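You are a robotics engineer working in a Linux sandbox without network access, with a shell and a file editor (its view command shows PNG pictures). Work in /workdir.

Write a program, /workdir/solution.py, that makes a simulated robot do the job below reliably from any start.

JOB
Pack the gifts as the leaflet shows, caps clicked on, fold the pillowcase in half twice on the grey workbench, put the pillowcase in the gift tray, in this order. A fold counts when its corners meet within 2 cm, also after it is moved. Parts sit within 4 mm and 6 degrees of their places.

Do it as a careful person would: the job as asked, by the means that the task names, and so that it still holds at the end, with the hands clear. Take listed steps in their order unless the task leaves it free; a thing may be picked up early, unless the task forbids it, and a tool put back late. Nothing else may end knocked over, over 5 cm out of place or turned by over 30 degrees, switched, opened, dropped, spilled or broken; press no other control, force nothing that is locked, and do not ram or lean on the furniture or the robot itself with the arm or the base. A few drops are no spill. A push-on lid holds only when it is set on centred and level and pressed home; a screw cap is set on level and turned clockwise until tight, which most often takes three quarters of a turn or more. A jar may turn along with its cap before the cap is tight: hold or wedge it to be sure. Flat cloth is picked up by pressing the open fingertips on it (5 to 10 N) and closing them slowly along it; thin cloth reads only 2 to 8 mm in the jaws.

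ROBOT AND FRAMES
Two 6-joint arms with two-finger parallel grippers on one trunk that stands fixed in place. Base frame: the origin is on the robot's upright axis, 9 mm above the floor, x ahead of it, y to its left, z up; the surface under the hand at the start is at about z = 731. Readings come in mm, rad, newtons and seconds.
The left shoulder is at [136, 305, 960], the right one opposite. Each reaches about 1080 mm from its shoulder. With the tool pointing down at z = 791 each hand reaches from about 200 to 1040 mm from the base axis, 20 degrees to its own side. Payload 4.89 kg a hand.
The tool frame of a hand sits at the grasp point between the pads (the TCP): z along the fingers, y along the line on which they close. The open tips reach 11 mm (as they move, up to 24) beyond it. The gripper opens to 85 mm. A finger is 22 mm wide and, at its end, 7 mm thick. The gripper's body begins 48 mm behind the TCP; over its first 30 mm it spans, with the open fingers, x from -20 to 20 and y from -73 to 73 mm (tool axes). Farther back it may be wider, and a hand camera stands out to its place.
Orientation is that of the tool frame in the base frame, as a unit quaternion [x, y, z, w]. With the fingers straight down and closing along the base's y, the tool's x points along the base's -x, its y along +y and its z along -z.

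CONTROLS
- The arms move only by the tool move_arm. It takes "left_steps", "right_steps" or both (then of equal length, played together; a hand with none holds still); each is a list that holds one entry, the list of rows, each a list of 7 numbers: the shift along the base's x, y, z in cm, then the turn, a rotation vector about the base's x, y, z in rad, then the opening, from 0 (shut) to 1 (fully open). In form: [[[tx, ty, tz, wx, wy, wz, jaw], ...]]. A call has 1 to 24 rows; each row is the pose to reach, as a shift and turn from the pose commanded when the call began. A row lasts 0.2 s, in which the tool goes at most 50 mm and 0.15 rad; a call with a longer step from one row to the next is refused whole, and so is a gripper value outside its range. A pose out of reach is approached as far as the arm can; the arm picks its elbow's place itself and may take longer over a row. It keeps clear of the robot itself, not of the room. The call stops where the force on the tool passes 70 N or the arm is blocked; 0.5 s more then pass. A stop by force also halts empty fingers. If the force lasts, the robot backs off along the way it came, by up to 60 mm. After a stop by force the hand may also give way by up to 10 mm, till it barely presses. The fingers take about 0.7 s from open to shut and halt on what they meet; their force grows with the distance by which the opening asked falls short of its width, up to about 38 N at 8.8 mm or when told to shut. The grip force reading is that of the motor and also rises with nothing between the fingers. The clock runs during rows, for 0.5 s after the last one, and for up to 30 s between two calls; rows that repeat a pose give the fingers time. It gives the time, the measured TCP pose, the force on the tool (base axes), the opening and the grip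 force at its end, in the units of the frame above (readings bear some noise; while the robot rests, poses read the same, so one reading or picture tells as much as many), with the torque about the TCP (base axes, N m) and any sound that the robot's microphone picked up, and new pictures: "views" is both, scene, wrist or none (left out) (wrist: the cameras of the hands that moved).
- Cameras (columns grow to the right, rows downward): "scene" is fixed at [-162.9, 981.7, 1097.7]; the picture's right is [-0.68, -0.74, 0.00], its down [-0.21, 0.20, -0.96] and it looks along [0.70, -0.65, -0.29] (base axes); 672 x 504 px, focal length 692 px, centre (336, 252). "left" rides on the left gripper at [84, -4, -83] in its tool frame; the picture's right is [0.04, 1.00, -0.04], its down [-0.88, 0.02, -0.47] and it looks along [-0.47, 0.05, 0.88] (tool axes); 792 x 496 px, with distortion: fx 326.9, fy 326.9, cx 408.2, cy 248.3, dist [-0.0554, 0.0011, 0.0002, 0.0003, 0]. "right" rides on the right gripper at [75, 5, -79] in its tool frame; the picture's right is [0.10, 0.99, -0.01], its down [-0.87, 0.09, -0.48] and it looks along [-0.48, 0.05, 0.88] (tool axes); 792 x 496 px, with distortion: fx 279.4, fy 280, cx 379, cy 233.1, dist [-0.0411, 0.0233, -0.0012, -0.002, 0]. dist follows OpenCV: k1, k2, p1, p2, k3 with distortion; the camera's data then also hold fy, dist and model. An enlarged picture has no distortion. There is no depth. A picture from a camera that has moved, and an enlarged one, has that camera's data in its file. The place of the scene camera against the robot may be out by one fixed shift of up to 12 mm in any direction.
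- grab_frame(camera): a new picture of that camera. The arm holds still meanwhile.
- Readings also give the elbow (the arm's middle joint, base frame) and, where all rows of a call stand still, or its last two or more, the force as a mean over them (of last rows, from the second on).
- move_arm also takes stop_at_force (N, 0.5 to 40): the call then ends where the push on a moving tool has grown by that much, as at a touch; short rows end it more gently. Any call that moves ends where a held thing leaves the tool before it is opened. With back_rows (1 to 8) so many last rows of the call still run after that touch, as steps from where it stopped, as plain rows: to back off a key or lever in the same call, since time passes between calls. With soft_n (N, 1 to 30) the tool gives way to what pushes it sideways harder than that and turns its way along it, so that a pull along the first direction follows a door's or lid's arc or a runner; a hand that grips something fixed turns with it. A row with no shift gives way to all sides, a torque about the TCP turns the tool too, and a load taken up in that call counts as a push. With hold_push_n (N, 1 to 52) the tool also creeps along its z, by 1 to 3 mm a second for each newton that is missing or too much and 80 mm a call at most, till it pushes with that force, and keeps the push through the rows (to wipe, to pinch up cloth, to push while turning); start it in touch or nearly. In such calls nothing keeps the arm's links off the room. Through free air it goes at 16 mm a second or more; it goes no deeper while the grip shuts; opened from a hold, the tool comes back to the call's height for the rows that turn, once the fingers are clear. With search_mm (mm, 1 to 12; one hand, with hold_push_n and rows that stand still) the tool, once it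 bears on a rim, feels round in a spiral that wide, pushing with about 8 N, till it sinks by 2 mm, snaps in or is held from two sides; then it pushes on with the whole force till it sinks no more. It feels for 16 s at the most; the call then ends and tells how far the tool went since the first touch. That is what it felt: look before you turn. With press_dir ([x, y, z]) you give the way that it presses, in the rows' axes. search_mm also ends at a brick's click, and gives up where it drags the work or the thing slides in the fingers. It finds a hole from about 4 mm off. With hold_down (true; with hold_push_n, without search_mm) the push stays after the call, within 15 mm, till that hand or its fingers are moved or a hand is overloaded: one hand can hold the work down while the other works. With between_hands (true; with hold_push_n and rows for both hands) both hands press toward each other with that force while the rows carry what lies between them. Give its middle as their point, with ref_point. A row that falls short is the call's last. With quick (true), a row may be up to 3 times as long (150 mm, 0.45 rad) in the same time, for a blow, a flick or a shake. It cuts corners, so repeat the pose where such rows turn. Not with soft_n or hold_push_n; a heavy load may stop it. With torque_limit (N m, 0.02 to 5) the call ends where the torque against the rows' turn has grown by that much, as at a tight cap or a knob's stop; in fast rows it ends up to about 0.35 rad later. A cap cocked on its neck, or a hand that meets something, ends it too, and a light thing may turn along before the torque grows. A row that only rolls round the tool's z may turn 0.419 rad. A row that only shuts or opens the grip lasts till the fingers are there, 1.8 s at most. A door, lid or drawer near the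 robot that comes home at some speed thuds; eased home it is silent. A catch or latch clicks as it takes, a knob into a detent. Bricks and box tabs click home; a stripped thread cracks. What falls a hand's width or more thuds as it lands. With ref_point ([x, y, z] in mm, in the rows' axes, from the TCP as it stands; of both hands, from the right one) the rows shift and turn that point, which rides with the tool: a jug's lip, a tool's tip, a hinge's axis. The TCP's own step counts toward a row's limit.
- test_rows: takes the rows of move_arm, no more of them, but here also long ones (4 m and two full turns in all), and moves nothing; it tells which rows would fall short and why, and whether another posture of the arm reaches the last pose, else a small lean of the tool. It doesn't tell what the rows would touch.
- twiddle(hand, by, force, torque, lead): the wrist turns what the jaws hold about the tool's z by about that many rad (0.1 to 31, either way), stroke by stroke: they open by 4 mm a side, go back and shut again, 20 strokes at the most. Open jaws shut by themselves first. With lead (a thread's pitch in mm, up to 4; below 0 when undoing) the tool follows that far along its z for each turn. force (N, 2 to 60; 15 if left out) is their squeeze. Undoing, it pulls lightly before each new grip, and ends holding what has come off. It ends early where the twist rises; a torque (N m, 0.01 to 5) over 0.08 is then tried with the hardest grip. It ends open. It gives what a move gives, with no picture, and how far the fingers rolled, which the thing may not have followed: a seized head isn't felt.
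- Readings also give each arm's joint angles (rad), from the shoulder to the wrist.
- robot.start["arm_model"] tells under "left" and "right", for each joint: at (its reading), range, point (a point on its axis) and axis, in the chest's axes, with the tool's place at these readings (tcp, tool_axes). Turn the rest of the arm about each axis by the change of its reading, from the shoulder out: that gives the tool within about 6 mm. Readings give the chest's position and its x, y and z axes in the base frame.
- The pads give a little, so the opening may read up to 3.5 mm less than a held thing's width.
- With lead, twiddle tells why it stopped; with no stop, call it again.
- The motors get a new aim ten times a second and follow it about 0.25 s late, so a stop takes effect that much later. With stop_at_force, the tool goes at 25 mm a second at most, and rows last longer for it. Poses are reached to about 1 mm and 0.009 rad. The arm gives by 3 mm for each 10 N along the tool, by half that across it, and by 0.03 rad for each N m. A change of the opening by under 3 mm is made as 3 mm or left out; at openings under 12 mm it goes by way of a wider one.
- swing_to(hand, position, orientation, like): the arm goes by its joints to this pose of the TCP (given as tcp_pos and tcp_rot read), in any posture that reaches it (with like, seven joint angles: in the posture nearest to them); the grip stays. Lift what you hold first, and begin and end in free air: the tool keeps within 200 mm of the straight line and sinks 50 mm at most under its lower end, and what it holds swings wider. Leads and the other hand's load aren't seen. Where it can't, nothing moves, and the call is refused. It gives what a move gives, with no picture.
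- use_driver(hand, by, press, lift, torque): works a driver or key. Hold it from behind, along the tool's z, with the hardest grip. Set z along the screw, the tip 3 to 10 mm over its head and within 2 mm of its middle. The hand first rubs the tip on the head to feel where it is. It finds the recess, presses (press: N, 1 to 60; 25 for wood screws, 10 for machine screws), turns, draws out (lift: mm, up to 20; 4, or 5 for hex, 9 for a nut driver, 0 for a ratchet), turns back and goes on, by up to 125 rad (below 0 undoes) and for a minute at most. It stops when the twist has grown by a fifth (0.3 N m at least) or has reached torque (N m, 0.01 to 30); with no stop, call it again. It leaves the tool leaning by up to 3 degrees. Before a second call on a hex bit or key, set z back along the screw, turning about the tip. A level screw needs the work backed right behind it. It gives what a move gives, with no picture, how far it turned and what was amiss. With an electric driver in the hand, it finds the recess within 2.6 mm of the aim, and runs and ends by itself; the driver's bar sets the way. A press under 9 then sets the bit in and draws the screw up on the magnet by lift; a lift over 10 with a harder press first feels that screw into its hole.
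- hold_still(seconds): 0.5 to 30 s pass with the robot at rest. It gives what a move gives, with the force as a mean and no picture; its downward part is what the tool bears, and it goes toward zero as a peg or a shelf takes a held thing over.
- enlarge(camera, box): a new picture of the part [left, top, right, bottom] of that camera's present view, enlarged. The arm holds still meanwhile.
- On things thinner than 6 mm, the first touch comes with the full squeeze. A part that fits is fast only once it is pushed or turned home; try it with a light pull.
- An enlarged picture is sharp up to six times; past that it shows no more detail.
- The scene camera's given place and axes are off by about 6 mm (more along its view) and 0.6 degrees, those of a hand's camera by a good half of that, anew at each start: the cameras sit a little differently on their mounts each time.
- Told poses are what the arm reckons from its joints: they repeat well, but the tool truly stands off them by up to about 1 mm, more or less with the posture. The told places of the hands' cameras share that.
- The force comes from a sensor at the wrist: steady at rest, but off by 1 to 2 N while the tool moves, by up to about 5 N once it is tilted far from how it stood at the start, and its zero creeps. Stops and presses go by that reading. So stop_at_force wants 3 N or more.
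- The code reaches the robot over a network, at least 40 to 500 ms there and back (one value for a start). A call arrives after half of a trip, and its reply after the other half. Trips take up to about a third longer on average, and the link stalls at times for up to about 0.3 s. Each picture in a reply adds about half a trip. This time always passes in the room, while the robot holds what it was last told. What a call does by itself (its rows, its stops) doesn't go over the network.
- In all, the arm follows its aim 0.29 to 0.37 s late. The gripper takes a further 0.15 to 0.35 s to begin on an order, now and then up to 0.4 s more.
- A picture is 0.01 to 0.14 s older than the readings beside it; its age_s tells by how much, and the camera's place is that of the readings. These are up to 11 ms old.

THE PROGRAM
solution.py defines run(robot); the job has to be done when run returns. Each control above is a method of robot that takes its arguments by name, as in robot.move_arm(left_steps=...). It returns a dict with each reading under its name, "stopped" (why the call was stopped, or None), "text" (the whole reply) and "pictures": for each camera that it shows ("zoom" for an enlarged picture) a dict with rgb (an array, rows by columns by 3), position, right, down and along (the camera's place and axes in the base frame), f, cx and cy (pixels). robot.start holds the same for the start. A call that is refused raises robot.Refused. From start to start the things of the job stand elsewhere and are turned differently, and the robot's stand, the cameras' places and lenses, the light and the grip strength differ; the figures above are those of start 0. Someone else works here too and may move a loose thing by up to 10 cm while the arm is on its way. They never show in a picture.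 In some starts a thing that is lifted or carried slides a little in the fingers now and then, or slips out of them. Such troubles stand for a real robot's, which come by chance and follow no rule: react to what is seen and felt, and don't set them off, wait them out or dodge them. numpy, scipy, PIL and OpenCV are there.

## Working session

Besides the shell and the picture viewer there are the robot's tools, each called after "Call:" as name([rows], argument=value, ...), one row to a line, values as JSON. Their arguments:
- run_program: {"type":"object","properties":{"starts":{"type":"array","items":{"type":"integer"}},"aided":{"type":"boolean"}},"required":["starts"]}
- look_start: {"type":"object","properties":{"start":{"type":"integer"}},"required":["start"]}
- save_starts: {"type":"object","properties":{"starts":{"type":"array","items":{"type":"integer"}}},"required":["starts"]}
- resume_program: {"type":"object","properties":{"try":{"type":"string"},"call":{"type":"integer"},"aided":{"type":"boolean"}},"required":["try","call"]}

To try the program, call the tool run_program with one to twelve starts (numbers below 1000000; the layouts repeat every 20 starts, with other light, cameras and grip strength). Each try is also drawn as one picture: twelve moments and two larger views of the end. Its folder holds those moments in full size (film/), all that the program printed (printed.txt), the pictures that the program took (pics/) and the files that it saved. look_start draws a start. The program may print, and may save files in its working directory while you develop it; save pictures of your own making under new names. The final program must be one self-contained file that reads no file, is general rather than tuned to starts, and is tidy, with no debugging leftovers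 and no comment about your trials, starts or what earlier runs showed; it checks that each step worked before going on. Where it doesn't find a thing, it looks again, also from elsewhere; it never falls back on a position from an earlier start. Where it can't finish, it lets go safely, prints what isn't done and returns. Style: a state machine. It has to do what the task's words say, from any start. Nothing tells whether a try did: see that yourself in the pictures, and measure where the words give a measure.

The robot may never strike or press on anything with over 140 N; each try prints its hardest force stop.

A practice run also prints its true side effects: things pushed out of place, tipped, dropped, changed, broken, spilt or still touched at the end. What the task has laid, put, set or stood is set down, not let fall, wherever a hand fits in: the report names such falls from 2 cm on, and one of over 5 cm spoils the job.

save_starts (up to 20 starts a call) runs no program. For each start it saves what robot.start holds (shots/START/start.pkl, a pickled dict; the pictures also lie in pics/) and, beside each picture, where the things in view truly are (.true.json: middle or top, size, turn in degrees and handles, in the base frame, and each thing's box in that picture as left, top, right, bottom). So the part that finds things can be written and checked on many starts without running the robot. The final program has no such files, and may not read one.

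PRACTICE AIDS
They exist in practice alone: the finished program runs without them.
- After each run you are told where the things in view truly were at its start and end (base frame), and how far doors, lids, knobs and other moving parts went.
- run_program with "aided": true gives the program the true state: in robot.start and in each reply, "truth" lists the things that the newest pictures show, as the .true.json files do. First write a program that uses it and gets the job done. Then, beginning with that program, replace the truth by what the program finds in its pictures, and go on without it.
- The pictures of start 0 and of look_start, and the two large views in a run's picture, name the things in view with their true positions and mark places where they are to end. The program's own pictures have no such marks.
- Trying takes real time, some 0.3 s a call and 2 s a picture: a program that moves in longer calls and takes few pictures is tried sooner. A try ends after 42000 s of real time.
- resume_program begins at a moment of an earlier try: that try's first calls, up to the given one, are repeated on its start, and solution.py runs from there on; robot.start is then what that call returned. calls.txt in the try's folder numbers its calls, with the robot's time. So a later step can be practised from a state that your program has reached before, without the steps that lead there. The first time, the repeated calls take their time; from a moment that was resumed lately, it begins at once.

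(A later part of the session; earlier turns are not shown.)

View /workdir/v/a.jpg

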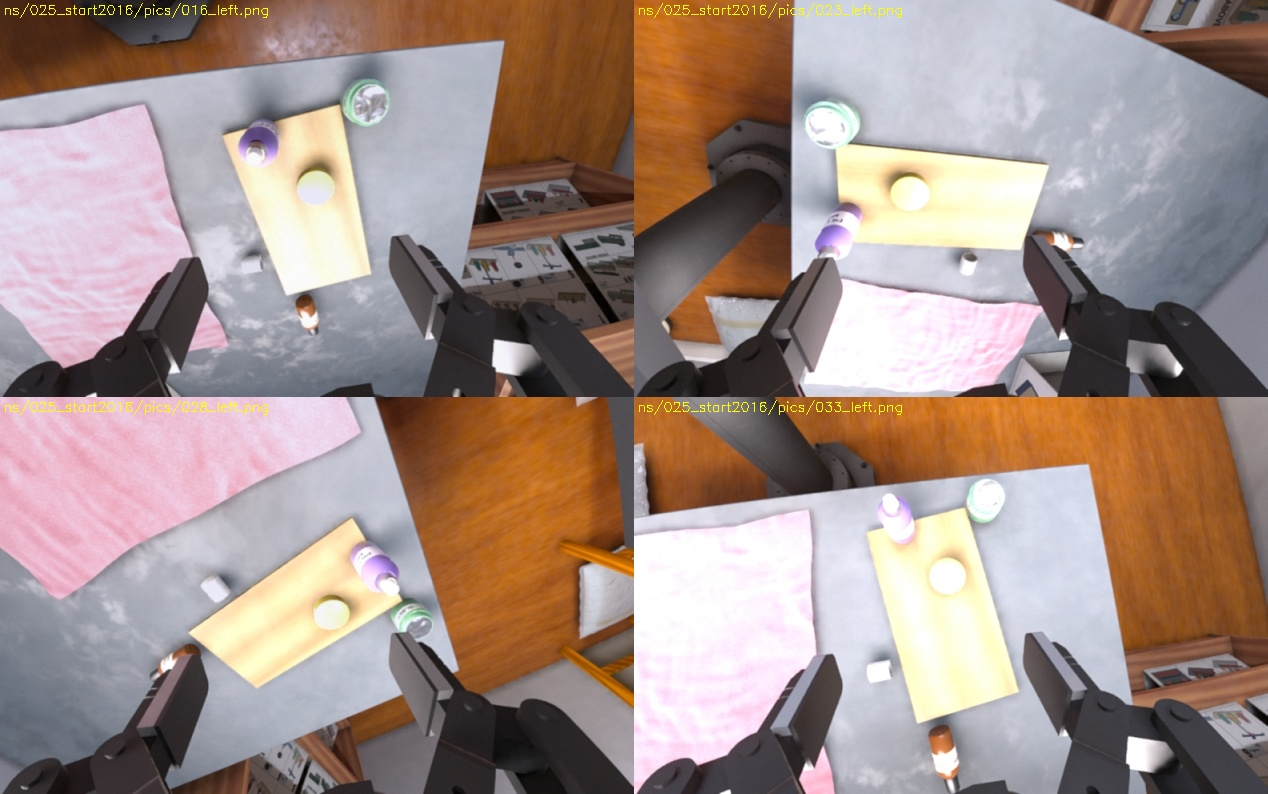

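```bash
cd /workdir && ls src dev && wc -l src/* && cat src/a_core.py
```

```text
dev:
data.py
h_base.py
h_c2.py
h_c3.py
h_c4.py
h_cloth.py
h_data.py
h_folds.py
h_key.py
h_p1.py
h_p2.py
mkkey.py
plan_dbg.py
plan_test.py
t_cal.py
t_parts.py
t_tray.py

src:
a_core.py
b_view.py
c_find.py
d_cloth.py
  258 src/a_core.py
  251 src/b_view.py
  306 src/c_find.py
  136 src/d_cloth.py
  951 total
"""Packs a gift tray, folds a pillowcase twice and lays it in the tray.

Lengths are in mm, angles in rad and forces in N; places are in the robot's base frame.
"""
import itertools
from collections import namedtuple
from functools import cached_property

import cv2
import numpy as np
from scipy import ndimage
from scipy.optimize import least_squares
from scipy.spatial.transform import Rotation

HANDS = ("left", "right")
UP = np.array([0.0, 0.0, 1.0])
FULL_OPEN = 85.0
TIP = 24.0                  # how far the shut fingertips reach beyond the TCP
ROW_SHIFT, ROW_TURN, CALL_ROWS = 46.0, 0.14, 24


class Trouble(Exception):
    """A step did not work."""


class Slipped(Trouble):
    """What was held has left the fingers."""


# ---------------------------------------------------------------- geometry

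def unit(v):
    return np.asarray(v, float) / np.linalg.norm(v)


def heading(angle):
    """The level unit vector at this angle from the base's x axis."""
    return np.array([np.cos(angle), np.sin(angle), 0.0])


def bearing(v):
    return float(np.arctan2(v[1], v[0]))


def wrap(angle):
    return (angle + np.pi) % (2 * np.pi) - np.pi


def at_height(point, z):
    return np.array([point[0], point[1], z], float)


def level_distance(a, b):
    return float(np.hypot(a[0] - b[0], a[1] - b[1]))


def pointing_down(yaw, pitch=0.0):
    """Fingers down, the hand camera looking along `yaw`; `pitch` swings the fingertips that way."""
    return Rotation.from_euler("ZY", [yaw, np.pi - pitch])


def tip_reach(opening):
    """How far the fingertips reach beyond the TCP at this opening."""
    link = 57.15
    return TIP - link + np.sqrt(link ** 2 - (opening / 2 - 6) ** 2)


def capsule_gap(first, second):
    """The least distance between two sets of capsules, each (starts, ends, radii)."""
    (a0, a1, ra), (b0, b1, rb) = first, second
    points = (a0[:, None] + np.linspace(0, 1, 12)[:, None] * (a1 - a0)[:, None])[:, :, None]
    along = b1 - b0
    share = np.clip(((points - b0) * along).sum(-1) / np.maximum((along ** 2).sum(-1), 1e-9), 0, 1)
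    distance = np.linalg.norm(points - b0 - share[..., None] * along, axis=-1)
    return float((distance.min(1) - ra[:, None] - rb).min())


def capsules(items):
    return tuple(np.array(column, float) for column in zip(*items))


# ---------------------------------------------------------------- arms

Posture = namedtuple("Posture", "spare roll links")
Step = namedtuple("Step", "pos rot jaw")


class Arm:
    """Elbow-up inverse kinematics, to tell beforehand what can be reached and how near the arms come."""

    def __init__(self, model, chest):
        points, axes = np.array(model["point"]) + chest, np.array(model["axis"])
        normal = axes[1]

        def in_plane(v):
            return np.linalg.norm(v - (v @ normal) * normal)

        self.base = points[0]
        self.offsets = [(points[k] - points[0]) @ normal for k in (1, 3, 5)]
        self.upper, self.fore = in_plane(points[3] - points[1]), in_plane(points[4] - points[3])
        self.wrist = abs((points[6] - points[5]) @ axes[5])
        self.hand = abs((np.array(model["tcp"]) + chest - points[5]) @ axes[6])
        self.roll_limit = model["range"][6][1]

    def posture(self, pos, rot):
        """The posture for a TCP pose, with the reach that it leaves spare; None if there is none."""
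        x, y, z = rot.as_matrix().T
        wrist = pos - self.hand * z
        radius = level_distance(wrist, self.base)
        if radius < abs(self.offsets[2]) + 60:
            return None
        swing = bearing(wrist - self.base) - np.arcsin(self.offsets[2] / radius)
        out, normal = heading(swing), heading(swing + np.pi / 2)
        if abs(z @ normal) > 0.96:
            return None
        last = unit(np.cross(z, normal))
        knuckle = wrist - self.wrist * last
        far, high = (knuckle - self.base) @ out, (knuckle - self.base)[2]
        span = np.hypot(far, high)
        roll = np.arctan2(np.cross(-last, x) @ z, -last @ x)
        spare = min(self.upper + self.fore - span, far - 140, 300 * (self.roll_limit - abs(roll)))
        if spare < 0:
            return None
        rise = np.arctan2(high, far) + np.arccos((span ** 2 + self.upper ** 2 - self.fore ** 2) / (2 * span * self.upper))
        elbow = self.base + self.upper * (np.cos(rise) * out + np.sin(rise) * UP)
        upper, fore, tool = (offset * normal for offset in self.offsets)
        side = unit(tool)
        links = [(self.base + upper, elbow + upper, 62), (elbow + upper + side * 10, elbow + fore, 62),
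                 (elbow + fore, knuckle - tool + fore, 45), (knuckle - tool + fore - side * 15, knuckle + side * 15, 45),
                 (knuckle, wrist, 42), (wrist - z * 15, wrist + z * 150, 42),
                 (pos - z * 55 - y * 45, pos - z * 55 + y * 45, 25), (pos - z * 110 + x * 30, pos - z * 90 + x * 88, 25)]
        return Posture(spare, roll, capsules(links))


def between(start, end, count):
    """`count` even steps from one pose to another, all with the opening of the latter."""
    turn = (end.rot * start.rot.inv()).as_rotvec()
    return [Step(start.pos + (end.pos - start.pos) * s, Rotation.from_rotvec(turn * s) * start.rot, end.jaw)
            for s in np.arange(1, count + 1) / count]


class Rig:
    """The robot's controls, in terms of absolute poses."""

    def __init__(self, robot):
        self.robot = robot
        self.reading = robot.start
        chest = np.array(robot.start["chest position"])
        self.arms = {hand: Arm(robot.start["arm_model"][hand], chest) for hand in HANDS}
        self.aim = {hand: self.measured(hand)._replace(jaw=min(self.opening(hand), FULL_OPEN)) for hand in HANDS}
        self.unsure = set()         # hands whose commanded pose has been moved by a touch

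    def measured(self, hand):
        return Step(np.array(self.reading[hand + "_tcp_pos"]), Rotation.from_quat(self.reading[hand + "_tcp_rot"]),
                    self.opening(hand))

    def opening(self, hand):
        return self.reading[hand + "_opening"]

    def force(self, hand):
        return np.array(self.reading[hand + "_contact_force"])

    def margin(self, poses):
        """The least of the spare reach and of the gap between the arms at these poses."""
        postures = [self.arms[hand].posture(pose[0], pose[1]) for hand, pose in poses.items()]
        if any(posture is None for posture in postures):
            return -100.0
        gaps = [capsule_gap(a.links, b.links) - 5 for a, b in itertools.combinations(postures, 2)]
        return min([posture.spare for posture in postures] + gaps)

    def rows(self, paths, stride):
        """Splits the waypoints of the hands into rows that are played together."""
        rows = {hand: [] for hand in paths}
        last = {hand: self.aim[hand] for hand in paths}
        for goals in zip(*paths.values()):
            goals = dict(zip(paths, goals))
            count = max(max(np.linalg.norm(goal.pos - last[hand].pos) / stride,
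                            (goal.rot * last[hand].rot.inv()).magnitude() / ROW_TURN) for hand, goal in goals.items())
            for hand in paths:
                rows[hand] += between(last[hand], goals[hand], max(1, int(np.ceil(count))))
            last = goals
        return rows

    def play(self, paths, stride=ROW_SHIFT, **options):
        """Moves the hands through their waypoints; tells whether a touch that was asked for ended the move."""
        rows = self.rows(paths, stride)
        feeling = "stop_at_force" in options or "search_mm" in options
        for first in range(0, len(next(iter(rows.values()))), CALL_ROWS):
            part = {hand: steps[first:first + CALL_ROWS] for hand, steps in rows.items()}
            arguments = {hand + "_steps": [[self.row(hand, step) for step in steps]] for hand, steps in part.items()}
            try:
                self.reading = self.robot.move_arm(**arguments, **options)
            except self.robot.Refused as refusal:
                raise Trouble(f"a move was refused ({refusal})") from refusal
            stopped = self.reading["stopped"]
            for hand, steps in part.items():
                self.note_aim(hand, steps[-1], bool(stopped) or "hold_push_n" in options or "soft_n" in options)
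            if stopped and "left the tool" in stopped:
                raise Slipped("what was held slipped out of the fingers")
            if stopped and ("blocked" in stopped or not feeling):
                raise Trouble(stopped)
            if stopped:
                return True
        return False

    def row(self, hand, step):
        start = self.aim[hand]
        return [*((step.pos - start.pos) / 10).tolist(), *(step.rot * start.rot.inv()).as_rotvec().tolist(),
                float(np.clip(step.jaw / FULL_OPEN, 0, 1))]

    def note_aim(self, hand, step, touched):
        """After a touch the commanded pose is only known again once the hand stands free."""
        if touched or hand in self.unsure:
            step = self.measured(hand)._replace(jaw=step.jaw)
            if touched or np.linalg.norm(self.force(hand)) > 3:
                self.unsure.add(hand)
            else:
                self.unsure.discard(hand)
        self.aim[hand] = step

    def move(self, hand, pos=None, rot=None, jaw=None, **options):
        """A straight move of one hand; what is left out stays as it is."""
        goal = Step(*(now if new is None else new for now, new in zip(self.aim[hand], (pos, rot, jaw))))
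        return self.play({hand: [goal]}, **options)

    def shift(self, hands, by, jaw=None, **options):
        paths = {hand: [Step(self.aim[hand].pos + by, self.aim[hand].rot, self.aim[hand].jaw if jaw is None else jaw)]
                 for hand in hands}
        return self.play(paths, **options)

    def sweep(self, hand, start, goal, count=8):
        """Waypoints from one pose to another that turn the way round that the wrist's range allows."""
        def yaw_and_lean(rot):
            z = rot.apply(UP)
            lean = np.cross(-UP, z)
            lean *= np.arccos(np.clip(-z[2], -1, 1)) / max(np.linalg.norm(lean), 1e-9)
            return bearing((Rotation.from_rotvec(-lean) * rot).apply([-1, 0, 0])), lean

        arm = self.arms[hand]
        (yaw, lean), (end_yaw, end_lean) = yaw_and_lean(start.rot), yaw_and_lean(goal.rot)
        turn = wrap(end_yaw - yaw)
        before, after = arm.posture(start.pos, start.rot), arm.posture(goal.pos, goal.rot)
        if before and after:
            needed = before.roll - after.roll + wrap(bearing(goal.pos - arm.base) - bearing(start.pos - arm.base))
            turn = needed + wrap(turn - needed)
        return [Step(start.pos + (goal.pos - start.pos) * s,
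                     Rotation.from_rotvec(lean + (end_lean - lean) * s) * pointing_down(yaw + turn * s), goal.jaw)
                for s in np.arange(1, count + 1) / count]

    def travel(self, goals, height, stride=ROW_SHIFT):
        """Takes the hands to their goals, crossing over at `height` at least."""
        paths = {}
        for hand, goal in goals.items():
            start = self.aim[hand]
            risen = start._replace(pos=at_height(start.pos, max(start.pos[2], height)))
            above = goal._replace(pos=at_height(goal.pos, max(goal.pos[2], height)))
            paths[hand] = [risen, *self.sweep(hand, risen, above, 4), goal]
        self.play(paths, stride)
```

```bash
cd /workdir && cat src/b_view.py
```

```text
# ---------------------------------------------------------------- pictures

class Chart:
    """A level grid of points: its columns run along `angle`, its rows to the left of that."""

    def __init__(self, centre, angle, size, cell):
        self.centre, self.angle, self.size, self.cell = np.array(centre, float), angle, size, cell
        self.axes = np.array([heading(angle), heading(angle + np.pi / 2)])
        self.shape = (int(size[1] / cell), int(size[0] / cell))
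        self.middle = (np.array(self.shape[::-1]) - 1) / 2

    def raised(self, by):
        return Chart(self.centre + UP * by, self.angle, self.size, self.cell)

    def place(self, cells):
        return self.centre + (np.asarray(cells) - self.middle) * self.cell @ self.axes

    def cells(self, points):
        return (np.asarray(points) - self.centre) @ self.axes.T / self.cell + self.middle

    def points(self):
        return self.place(np.stack(np.meshgrid(np.arange(self.shape[1]), np.arange(self.shape[0])), -1))


def gripper_boxes(opening):
    """Boxes round the fingers and the gripper's body, as corners in the tool frame."""
    inner, tip = opening / 2, tip_reach(opening)
    boxes = [list(itertools.product((-38, 38), (-45, 45), (-100, -72)))]
    for side in (-1, 1):
        boxes.append(list(itertools.product((-14, 14), (side * (inner - 3), side * (inner + 12)), (tip - 42, tip + 3))))
        boxes.append(list(itertools.product((-17, 17), (side * (inner - 1), side * (inner + 30)), (tip - 38,)))
                     + list(itertools.product((-22, 22), (side * 5, side * (inner + 36)), (-78,))))
    return np.array(boxes, float)


class Camera:
    """What is learnt about a hand's camera: the error (turn, shift) of its told place, and its colour cast."""

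    def __init__(self):
        self.mount = np.zeros(6)
        self.cast = np.zeros(3, np.float32)


class View:
    """A picture of a hand's camera."""

    def __init__(self, picture, hand_pose, camera):
        self.rgb = np.ascontiguousarray(picture["rgb"])
        self.smooth = cv2.GaussianBlur(self.rgb.astype(np.float32), (0, 0), 0.8)
        self.camera, self.layers = camera, {}
        self.told_axes = Rotation.from_matrix([picture["right"], picture["down"], picture["along"]]).as_matrix()
        self.told_position = np.array(picture["position"], float)
        self.focal = np.array([picture["f"], picture.get("fy") or picture["f"]])
        self.centre = np.array([picture["cx"], picture["cy"]])
        self.distortion = np.zeros(5) if picture.get("dist") is None else np.array(picture["dist"], float)
        self.free = np.full(self.rgb.shape[:2], 255, np.uint8)
        for box in gripper_boxes(hand_pose.jaw):
            self.cover(self.free, hand_pose.pos + hand_pose.rot.apply(box))

    @property
    def axes(self):
        return cv2.Rodrigues(self.camera.mount[:3])[0] @ self.told_axes

    @property
    def position(self):
        return self.told_position + self.camera.mount[3:] @ self.told_axes

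    def layer(self, colour):
        """A colour measure of the logarithms of red, green and blue, balanced so that the workbench is grey."""
        if colour not in self.layers:
            self.layers[colour] = colour(*np.moveaxis(np.log(self.smooth + 12) - self.camera.cast, -1, 0))
        return self.layers[colour]

    @cached_property
    def edge_field(self):
        """For each pixel the doubled angle of its edge's normal, as a vector that is long where the edge is clear."""
        x, y = (cv2.Sobel(self.smooth, cv2.CV_32F, k, 1 - k, scale=1 / 8) for k in (1, 0))
        xx, yy, xy = (x * x).sum(-1), (y * y).sum(-1), (x * y).sum(-1)
        return cv2.GaussianBlur(np.stack([xx - yy, 2 * xy], -1) / (xx + yy + 25)[..., None], (0, 0), 0.8)

    def project(self, points):
        local = (np.asarray(points) - self.position) @ self.axes.T
        flat = local[..., :2] / np.maximum(local[..., 2:], 1.0)
        x, y = flat[..., 0], flat[..., 1]
        k1, k2, p1, p2, k3 = self.distortion
        square = np.minimum(x * x + y * y, 4.0)
        radial = 1 + square * (k1 + square * (k2 + square * k3))
        bent = np.stack([x * radial + 2 * p1 * x * y + p2 * (square + 2 * x * x),
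                         y * radial + 2 * p2 * x * y + p1 * (square + 2 * y * y)], -1)
        return np.clip(bent * self.focal + self.centre, -2e4, 2e4)

    def local_rays(self, pixels):
        bent = (np.asarray(pixels, float).reshape(-1, 1, 2) - self.centre) / self.focal
        flat = cv2.undistortPointsIter(bent, np.eye(3), self.distortion, None, None, (cv2.TERM_CRITERIA_COUNT, 20, 0))
        rays = np.c_[flat[:, 0], np.ones(len(flat))]
        return rays / np.linalg.norm(rays, axis=1, keepdims=True)

    def on_level(self, pixels, height):
        """Where the rays through these pixels meet a level plane."""
        rays = self.local_rays(pixels) @ self.axes
        return self.position + rays * (height - self.position[2]) / np.minimum(rays[:, 2:], -1e-3)

    def cover(self, mask, points):
        """Blanks what the convex body with these corners hides."""
        cv2.fillConvexPoly(mask, cv2.convexHull(np.round(self.project(points)).astype(np.int32)), 0)

    def sample(self, points, layer=None):
        """The colours (or the values of another layer) at these points, and whether each is in plain view."""
        pixels = self.project(points)
        return lookup(self.rgb if layer is None else layer, pixels), lookup(self.free, pixels) == 255


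def lookup(image, pixels):
    """Bilinear samples of an image; zero outside it."""
    flat = np.asarray(pixels, np.float32).reshape(-1, 2)
    padded = np.resize(flat, (len(flat) // 1024 + 1, 1024, 2))
    values = cv2.remap(image, padded, None, cv2.INTER_LINEAR)
    return values.reshape(-1, *image.shape[2:])[:len(flat)].reshape(*pixels.shape[:-1], *image.shape[2:])


def crossing(origin_a, rays_a, origin_b, rays_b):
    """For pairs of rays: the points where they pass each other, and the angles by which they miss."""
    normal = np.cross(rays_a, rays_b)
    size = np.maximum((normal ** 2).sum(-1, keepdims=True), 1e-12)
    base = origin_b - origin_a
    far_a = (np.cross(base, rays_b) * normal).sum(-1, keepdims=True) / size
    far_b = (np.cross(base, rays_a) * normal).sum(-1, keepdims=True) / size
    miss = (base * normal).sum(-1, keepdims=True) / np.sqrt(size) / np.maximum(np.hypot(far_a, far_b), 1.0)
    return (origin_a + rays_a * far_a + origin_b + rays_b * far_b) / 2, miss[..., 0]


def landmarks(view, chart):
    """Rays and descriptors of distinct spots, found in the picture as laid flat on the chart."""
    flat, seen = view.sample(chart.points(), cv2.cvtColor(view.rgb, cv2.COLOR_RGB2GRAY))
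    flat = cv2.createCLAHE(2.0, (6, 10)).apply(flat)
    spots, looks = cv2.SIFT_create(1500, contrastThreshold=0.015).detectAndCompute(
        flat, cv2.erode(seen.astype(np.uint8), np.ones((21, 21))))
    if len(spots) < 2:
        return np.zeros((0, 3)), None
    return view.local_rays(view.project(chart.place([spot.pt for spot in spots]))), looks


def calibrate(views, cameras, chart):
    """Corrects the cameras' mounts till the rays to common landmarks meet; returns the landmarks' places."""
    marks = [landmarks(view, chart) for view in views]
    pairs = []
    for (a, (rays_a, looks_a)), (b, (rays_b, looks_b)) in itertools.combinations(zip(views, marks), 2):
        if looks_a is None or looks_b is None or np.linalg.norm(a.position - b.position) < 60:
            continue
        found = np.array([(best.queryIdx, best.trainIdx) for best, second in cv2.BFMatcher().knnMatch(looks_a, looks_b, 2)
                          if best.distance < 0.75 * second.distance], int).reshape(-1, 2)
        rays_a, rays_b = rays_a[found[:, 0]], rays_b[found[:, 1]]
        points, miss = crossing(a.position, rays_a @ a.axes, b.position, rays_b @ b.axes)
        good = (abs(miss) < 0.03) & (points[:, 2] > -60) & (points[:, 2] < chart.centre[2] + 200)
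        pairs.append((a, rays_a[good], b, rays_b[good]))

    def crossings():
        found = [crossing(a.position, rays_a @ a.axes, b.position, rays_b @ b.axes) for a, rays_a, b, rays_b in pairs]
        return [np.concatenate(column) for column in zip(*found)]

    def misfit(values):
        for camera, change in zip(cameras, values.reshape(-1, 6)):
            camera.mount = change * np.repeat([0.005, 3.0], 3)
        return np.r_[crossings()[1] / 0.001, values]

    values = np.zeros(6 * len(cameras))
    for tolerance in (5.0, 1.0):
        values = least_squares(misfit, values, loss="cauchy", f_scale=tolerance, max_nfev=30).x
    misfit(values)
    points, miss = crossings()
    return points[abs(miss) < 0.002]


def balance(views, camera, chart):
    """Takes the commonest colour on the chart for the grey of the workbench."""
    colours = []
    for view in views:
        colour, seen = view.sample(chart.points(), view.smooth)
        colours.append(colour[seen & (colour.max(-1) < 235) & (colour.min(-1) > 50)])
    tints = np.log(np.concatenate(colours) + 12)
    tints -= tints[:, 1:2]
    cast = np.zeros(3)
    for width in (0.2, 0.12, 0.07, 0.05, 0.05):
        cast = np.average(tints, 0, np.exp(-((tints - cast) ** 2).sum(1) / width ** 2) + 1e-9)
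    camera.cast = cast.astype(np.float32)


def edge_normals(view, points, tangents):
    """Where edge points lie in the picture, the normals there, and the pixels per mm."""
    pixels = view.project(points)
    along = view.project(points + tangents * 0.5) - pixels
    normals = along[..., ::-1] * (1, -1) / np.maximum(np.linalg.norm(along, axis=-1, keepdims=True), 1e-9)
    return pixels, normals, view.focal[0] / np.maximum((points - view.position) @ view.axes[2], 1.0)


def nearest_edges(view, points, tangents, reach, colour=None):
    """Searches across predicted edges; gives the pixels found, their normals, pixels per mm, and their clarity (0 to 1).

    With `colour`, only edges count that have more of it to the left of their tangent.
    """
    pixels, normals, zoom = edge_normals(view, points, tangents)
    span = max(reach * np.median(zoom), 2.0)
    offsets = np.arange(-np.ceil(span) - 1.5, np.ceil(span) + 2, 0.5)
    lines = pixels[:, None] + offsets[:, None] * normals[:, None]
    beside = normals[:, None, ::-1] * (1, -1)
    values = np.mean([lookup(view.layer(colour) if colour else view.smooth, lines + beside * side) for side in (-1, 0, 1)], axis=0)
    slope = (values[:, 4:] - values[:, :-4]) / 2
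    slope = np.maximum(slope * 200, 0) if colour else np.linalg.norm(slope, axis=-1)
    left, here, right = slope[:, :-2], slope[:, 1:-1], slope[:, 2:]
    offsets = offsets[3:-3]
    merit = np.sqrt(here) * ((here >= left) & (here >= right)) * np.exp(-(offsets / span) ** 2)
    best = np.arange(len(points)), merit.argmax(1)
    shift = offsets[best[1]] + 0.25 * (left - right)[best] / np.minimum((left - 2 * here + right)[best], -1e-6)
    clarity = np.clip(here[best] / 4 - 0.5, 0, 1) * (merit[best] > 0) * (lookup(view.free, lines[:, [0, -1]]).min(1) == 255)
    return pixels + shift[:, None] * normals, normals, zoom, clarity


def fit_edges(views, outline, values, reaches, spread=np.inf, visible=None, colour=None):
    """Fits a model to the edges in the pictures; gives its values and the share of its outline that lies on an edge.

    outline(values, eye) gives points and tangents, visible(values, eye, points) which of them can be seen;
    `spread` tells how far each value is expected to lie from its first guess.
    """
    guess = values = np.array(values, float)
    for reach in (*reaches, None):
        found = []
        for view in views:
            points, tangents = outline(values, view.position)
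            used = view.sample(points)[1] & (visible(values, view.position, points) if visible else True)
            if used.any():
                found.append((view, used, *nearest_edges(view, points[used], tangents[used], reach or reaches[-1], colour)))
        if not found:
            return values, 0.0

        def gaps(trial):
            return np.concatenate([((view.project(outline(trial, view.position)[0][used]) - pixels) * normals).sum(-1) / zoom
                                   for view, used, pixels, normals, zoom, _ in found])

        clarity = np.concatenate([item[-1] for item in found])
        gap = gaps(values)
        if reach is None:
            return values, float(np.mean(clarity * np.exp(-(gap / 1.2) ** 2)))
        slopes = np.stack([(gaps(values + 1e-3 * change) - gap) / 1e-3 for change in np.eye(len(values))], 1)
        stiffness = np.diag(np.ones(len(values)) / np.square(spread) + 1e-6)
        step = np.zeros(len(values))
        for tolerance in reach * np.array([1, 0.5, 0.3, 0.25]):
            weighted = slopes.T * clarity / (1 + ((gap + slopes @ step) / tolerance) ** 2)
            step = np.linalg.solve(weighted @ slopes + stiffness, stiffness @ (guess - values) - weighted @ gap)
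        values = values + step
```

```bash
cd /workdir && cat src/c_find.py
```

```text
# ---------------------------------------------------------------- finding the tray and the gifts

def ramp(values, low, high):
    return np.clip((values - low) / (high - low), 0, 1)


def blue(r, g, b):
    return ramp(np.minimum(b - g, 1.5 * (g - r)), 0.04, 0.14)


def bluish(r, g, b):
    return b - r


def purple(r, g, b):
    return ramp(np.minimum(b - 0.3 * g - 0.7 * r, 2 * (r - g)), 0.1, 0.22)


def green(r, g, b):
    return ramp(np.minimum(g - r, g - b), 0.04, 0.14)


def brown(r, g, b):
    return ramp(np.minimum(r - g - 0.15, g - b + 0.05), 0.13, 0.26)


def yellow(r, g, b):
    return ramp(np.minimum(g - b - 1.6 * (r - g), g - b + 2 * (r - g)), 0.05, 0.25)


def grey(r, g, b):
    return ramp(np.hypot(r - g, b - g), 0.13, 0.07)


def wooden(r, g, b):
    return ramp(np.minimum(g - b, 2 * (r - g) + 0.1), 0.06, 0.16)


def white(r, g, b):
    return ramp(b - ndimage.uniform_filter(b, 75), 0.0, 0.3) * ramp(np.hypot(r - g, b - g), 0.25, 0.12)


# A profile lists (radius, height) from the foot up, for a set of scale 1; `bright` is where the colour shows best.
Kind = namedtuple("Kind", "name profile colour bright")
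OIL = Kind("lavender oil bottle", ((15.5, 0), (15.5, 23), (15.5, 46), (15.5, 53), (9.5, 60), (9.5, 80)), brown, 53)
JAR = Kind("sleep balm jar", ((24.5, 0), (24.5, 19), (24.5, 34), (21, 35), (21, 44), (19, 45)), green, 36)
MIST = Kind("pillow mist bottle", ((18.5, 0), (18.5, 25), (18.5, 56), (18.5, 72), (9.5, 83), (9.3, 92), (6.5, 93), (6.5, 104)),
            purple, 68)
LID = Kind("balm lid", ((24.5, 0), (24.5, 15)), yellow, 13)
CAP = Kind("white spray cap", ((12.5, 0), (12.5, 28)), white, 27)
GIFTS, CAPS = (OIL, JAR, MIST), (LID, CAP)

TRAY_LENGTH, TRAY_WIDTH, TRAY_HEIGHT, TRAY_WALL = 335.0, 223.0, 40.0, 4.4
INSERT_FRONT, INSERT_TOP, HOLE_ROW, HOLE_PITCH, HOLE_PLAY = 85.0, 23.0, 126.0, 71.3, 0.9
BOARD = 8.0


def mosaic(views, chart, colour):
    """The mean over the pictures of how much each point of a chart has this colour."""
    samples = [view.sample(chart.points(), view.layer(colour)) for view in views]
    return (sum(value * seen for value, seen in samples) / (sum(seen for _, seen in samples) + 0.5)).astype(np.float32)


def largest_patch(mask):
    labels, count = ndimage.label(mask)
    return labels == 1 + np.argmax(np.bincount(labels.ravel(), minlength=2)[1:])


class Bench:
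    """The workbench as the pictures show it: its extent, its bare places and the wooden board on it."""

    def __init__(self, views, chart):
        self.chart = chart
        bare = largest_patch(ndimage.binary_opening(mosaic(views, chart, grey) > 0.6, iterations=2))
        self.hull = cv2.convexHull(np.argwhere(bare)[:, ::-1].astype(np.float32))
        self.room = (ndimage.distance_transform_edt(bare) * chart.cell).astype(np.float32)
        wood = ndimage.binary_opening(mosaic(views, chart.raised(BOARD), wooden) > 0.5, iterations=4)
        self.board = np.reshape([point for point in chart.raised(BOARD).points()[wood] if self.inside(point) > 0], (-1, 3))

    def inside(self, point):
        """How far a point lies within the bench's edges."""
        return cv2.pointPolygonTest(self.hull, self.chart.cells(point).tolist(), True) * self.chart.cell

    def bare_round(self, points):
        return lookup(self.room, self.chart.cells(points))


def ring(centre, radius, first, second, count):
    """Points and tangents of a circle in the plane of two unit vectors."""
    angles = (np.arange(count)[:, None] + 0.5) * 2 * np.pi / count
    return centre + radius * (np.cos(angles) * first + np.sin(angles) * second), np.cos(angles) * second - np.sin(angles) * first


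def stretch(start, end, count):
    """Points and tangents of a straight edge."""
    return start + (np.arange(count)[:, None] + 0.5) / count * (end - start), np.tile(unit(end - start), (count, 1))


def joined(edges):
    return tuple(np.concatenate(column) for column in zip(*edges))


class Tray(namedtuple("Tray", "centre angle scale")):
    """The gift tray; its centre is at the level of the workbench, and its holes lie towards `angle`."""

    def point(self, along, left, up):
        return self.centre + self.scale * (heading(self.angle) * along + heading(self.angle + np.pi / 2) * left + UP * up)

    def corners(self, up=TRAY_HEIGHT):
        return np.array([self.point(a * TRAY_LENGTH / 2, b * TRAY_WIDTH / 2, up) for a, b in ((1, 1), (-1, 1), (-1, -1), (1, -1))])

    def outside(self, points):
        """How far points lie outside the walls, seen from above; below zero within them."""
        return np.maximum(abs((points - self.centre) @ heading(self.angle)) - self.scale * TRAY_LENGTH / 2,
                          abs((points - self.centre) @ heading(self.angle + np.pi / 2)) - self.scale * TRAY_WIDTH / 2)

    def rim(self, count=16):
        corners = self.corners()
        return joined(stretch(corners[k - 1], corners[k], count) for k in range(4))

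    def outline(self):
        """The rim and the feet of the inner walls, all with the blue to their left."""
        near, side = TRAY_WALL - TRAY_LENGTH / 2, TRAY_WIDTH / 2 - TRAY_WALL
        feet = [[self.point(a, b, TRAY_WALL) for a, b in ((60, side), (near, side), (near, -side), (60, -side))],
                [self.point(a, b, INSERT_TOP) for a, b in ((INSERT_FRONT, -side), (-near, -side), (-near, side), (INSERT_FRONT, side))]]
        return joined([self.rim()] + [stretch(end, start, 10) for line in feet for start, end in zip(line, line[1:])])

    def covers(self, point):
        return self.outside(point) < 0 and (point - self.centre) @ heading(self.angle) > INSERT_FRONT * self.scale

    def hides(self, eye, points):
        """Which points are sunk in the insert or lie behind a wall."""
        top, insert = self.corners()[0, 2], self.point(INSERT_FRONT, 0, INSERT_TOP + 1)
        through = points + (eye - points) * np.maximum(top - points[:, 2:], 0) / (eye[2] - points[:, 2:])
        within = self.outside(points) < 0
        sunk = within & (points[:, 2] < insert[2]) & ((points - insert) @ heading(self.angle) > 0)
        return sunk | (within != (self.outside(through) < np.where(within, -TRAY_WALL, 0)))

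    def shows(self, eye, points):
        """Which points of the outline are seen from within the walls."""
        top = self.corners()[0, 2]
        through = points + (eye - points) * (top + 1 - points[:, 2:]) / (eye[2] - points[:, 2:])
        return self.outside(through) < np.where(points[:, 2] > top - 1, 0, -TRAY_WALL - 1)


def spot_tray(views, chart):
    """The place on the chart that looks most like a blue frame of the tray's size."""
    blueness = mosaic(views, chart, blue)
    around = Chart((0, 0, 0), chart.angle, (97 * chart.cell,) * 2, chart.cell).points()
    best = (-np.inf, None)
    for angle, scale in itertools.product(np.radians(np.arange(-90, 90, 4)), (0.92, 1.0, 1.08)):
        outside = Tray(np.zeros(3), angle, scale).outside(around)
        frame, floor = np.exp(-((outside + 3) / 12) ** 2), outside < -40
        match = cv2.filter2D(blueness, -1, frame / frame.sum() - floor / floor.sum(), borderType=cv2.BORDER_CONSTANT)
        if match.max() > best[0]:
            best = (match.max(), Tray(chart.place(cv2.minMaxLoc(match)[3]) - UP * 30, angle, scale))
    return best[1] if best[0] > 0.08 else None


def fit_tray(views, guess, parts=()):
    """The tray fitted to its edges, and how well they bear it out."""
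    def tray(values):
        return Tray(guess.centre + values[:3], guess.angle + values[3] / 150, guess.scale + values[4] / 150)

    values, support = fit_edges(views, lambda v, eye: tray(v).outline(), np.zeros(5), (16, 12, 8, 5, 3, 2, 2), 10.0,
                                lambda v, eye, points: tray(v).shows(eye, points) & in_sight(eye, points, parts), bluish)
    return tray(values + (0, 0, 1.2, 0, -1.0)), support       # the blue bleeds a little over its edges


def fit_hole(views, tray, slot, kind, parts=()):
    """The mouth of a hole of the tray (slot -1, 0 or 1), and how well it suits this gift."""
    radius = kind.profile[0][0] * tray.scale + HOLE_PLAY
    return fit_edges(views, lambda v, eye: ring(v, radius, heading(0), heading(np.pi / 2), 40),
                     tray.point(HOLE_ROW, slot * HOLE_PITCH, INSERT_TOP), (3, 2, 1.5), (3.0, 3.0, 1.0),
                     lambda v, eye, points: in_sight(eye, points, parts))


class Part(namedtuple("Part", "kind scale middle axis")):
    """A gift or a cap, with the middle of its axis and the direction from its foot to its top."""

    @property
    def profile(self):
        return np.array(self.kind.profile) * self.scale

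    @property
    def radius(self):
        return self.kind.profile[0][0] * self.scale

    @property
    def height(self):
        return self.kind.profile[-1][1] * self.scale

    @property
    def tilt(self):
        return np.arccos(np.clip(self.axis[2], -1, 1))

    @property
    def lowest(self):
        return min(self.at(height)[2] - radius * np.sin(self.tilt) for radius, height in self.profile)

    @property
    def highest(self):
        return max(self.at(height)[2] + radius * np.sin(self.tilt) for radius, height in self.profile)

    def at(self, height):
        return self.middle + self.axis * (height - self.height / 2)

    def resting(self, point, axis=UP):
        """The same part with its middle over this point and its lowest edge at that level."""
        part = self._replace(middle=np.array(point, float), axis=axis)
        return part._replace(middle=part.middle + UP * (point[2] - part.lowest))

    def outline(self, eye):
        toward = eye - self.middle
        toward -= self.axis * (toward @ self.axis)
        first = unit(toward)
        second = np.cross(self.axis, first)
        edges = [ring(self.at(height), radius, first, second, 8 + int(radius / self.scale)) for radius, height in self.profile]
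        for (radius, low), (next_radius, high) in zip(self.profile, self.profile[1:]):
            if abs(radius - next_radius) < 1:
                facing = min(radius / np.linalg.norm(toward), 1.0)
                for side in (-1, 1):
                    out = radius * (facing * first + side * np.sqrt(1 - facing ** 2) * second)
                    edges.append(stretch(self.at(low) + out, self.at(high) + out, 1 + int((high - low) / 5)))
        return joined(edges)

    def covers(self, point):
        """Whether the part stands or lies over this point."""
        return min(level_distance(point, self.at(height)) for height in np.linspace(0, self.height, 6)) < self.radius + 4

    def hides(self, eye, points):
        rays = eye - points
        rays /= np.linalg.norm(rays, axis=1, keepdims=True)
        nearest = np.maximum(((self.middle - points) * rays).sum(1) - self.height / 2 - self.radius, 0)
        steps = nearest[:, None] + np.linspace(1, np.sqrt(self.height + 2 * self.radius), 18) ** 2
        along = points[:, None] + steps[..., None] * rays[:, None] - self.at(0)
        heights = along @ self.axis
        radii = np.interp(heights, self.profile[:, 1], self.profile[:, 0], left=0, right=0) - 0.2
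        return (np.sqrt(np.maximum((along ** 2).sum(-1) - heights ** 2, 0)) < radii).any(1)


def in_sight(eye, points, parts):
    return ~np.any([part.hides(eye, points) for part in parts], axis=0)


def fit_part(views, guess, others, reaches=(4, 3, 2, 1.5), spread=(10, 10, 10, 10, 10)):
    """A part fitted to its edges, and how well they bear it out; `spread` limits three shifts and two leans."""
    across = unit(np.cross(guess.axis, (0.6, 0.8, 0.0) if abs(guess.axis[2]) > 0.7 else UP))
    leans = np.array([across, np.cross(guess.axis, across)]) / 25

    def part(values):
        return guess._replace(middle=guess.middle + values[:3], axis=unit(guess.axis + values[3:] @ leans))

    values, support = fit_edges(views, lambda v, eye: part(v).outline(eye), np.zeros(5), reaches, np.array(spread),
                                lambda v, eye, points: in_sight(eye, points, [part(v), *others]))
    return part(values), support


def slide_part(views, guess, others, shifts):
    """Tries a part at all these shifts; gives how well the best one lies on edges, and the part there."""
    total, count = 0.0, 20
    for view in views:
        points, tangents = guess.outline(view.position)
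        used = in_sight(view.position, points, [guess, *others]) & view.sample(points)[1]
        pixels, normals, _ = edge_normals(view, points[used], tangents[used])
        doubled = np.stack([normals[:, 0] ** 2 - normals[:, 1] ** 2, 2 * normals[:, 0] * normals[:, 1]], -1)
        moves = view.project(guess.middle + shifts) - view.project(guess.middle)
        total = total + (lookup(view.edge_field, pixels + moves[:, None]) * doubled).sum((1, 2))
        count += used.sum()
    return np.max(total) / count, guess._replace(middle=guess.middle + shifts[np.argmax(total)])


def colour_share(views, part):
    """How much of its own colour a part shows, from 0 to 1."""
    shares = []
    for view in views:
        points, _ = ring(part.at(part.kind.bright * part.scale), 0.8 * part.radius, *view.axes[:2], 16)
        values, seen = view.sample(points, view.layer(part.kind.colour))
        if seen.all():
            shares.append(np.quantile(values, 0.7))
    return sum(shares) / (len(shares) + 0.3)


def spot_part(views, part, bench, others):
    """Searches the workbench for a part, standing or lying; gives it and a score."""
    shifts = Chart((0, 0, 0), 0, (26, 26), 2).points().reshape(-1, 3)
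    shifts = np.r_[shifts, shifts + UP * BOARD / 2, shifts + UP * BOARD]
    bright = part.kind.bright * part.scale
    trials = []
    for axes in ([UP] + [unit(UP + heading(angle) / 4) for angle in np.arange(8) * np.pi / 4], [-UP],
                 [heading(angle) for angle in np.arange(20) * np.pi / 10]):
        raised = bench.chart.raised(part.resting((0, 0, BOARD / 2), axes[0]).at(bright)[2])
        colour = mosaic(views, raised, part.kind.colour)
        size = 0.6 * part.radius / raised.cell
        blobs = cv2.GaussianBlur(colour, (0, 0), size) - cv2.GaussianBlur(colour, (0, 0), 2.5 * size)
        peaks = np.argwhere((blobs == ndimage.maximum_filter(blobs, 9)) & (blobs > 0.02))
        spots = raised.place(peaks[np.argsort(-blobs[tuple(peaks.T)]), ::-1])
        spots = [spot for spot in spots if bench.inside(spot) > 0 and not any(other.covers(spot) for other in others)]
        for spot, axis in itertools.product(spots[:5], axes):
            guess = part._replace(axis=axis, middle=spot - UP * BOARD / 2 + axis * (part.height / 2 - bright))
            trials.append(slide_part(views, guess, others, shifts))
    fits = [fit_part(views, guess, others) for _, guess in sorted(trials, key=lambda trial: -trial[0])[:6]]
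    return max([(found, support * (0.5 + 0.5 * colour_share(views, found))) for found, support in fits] + [(None, 0.0)],
               key=lambda fit: fit[1])
```

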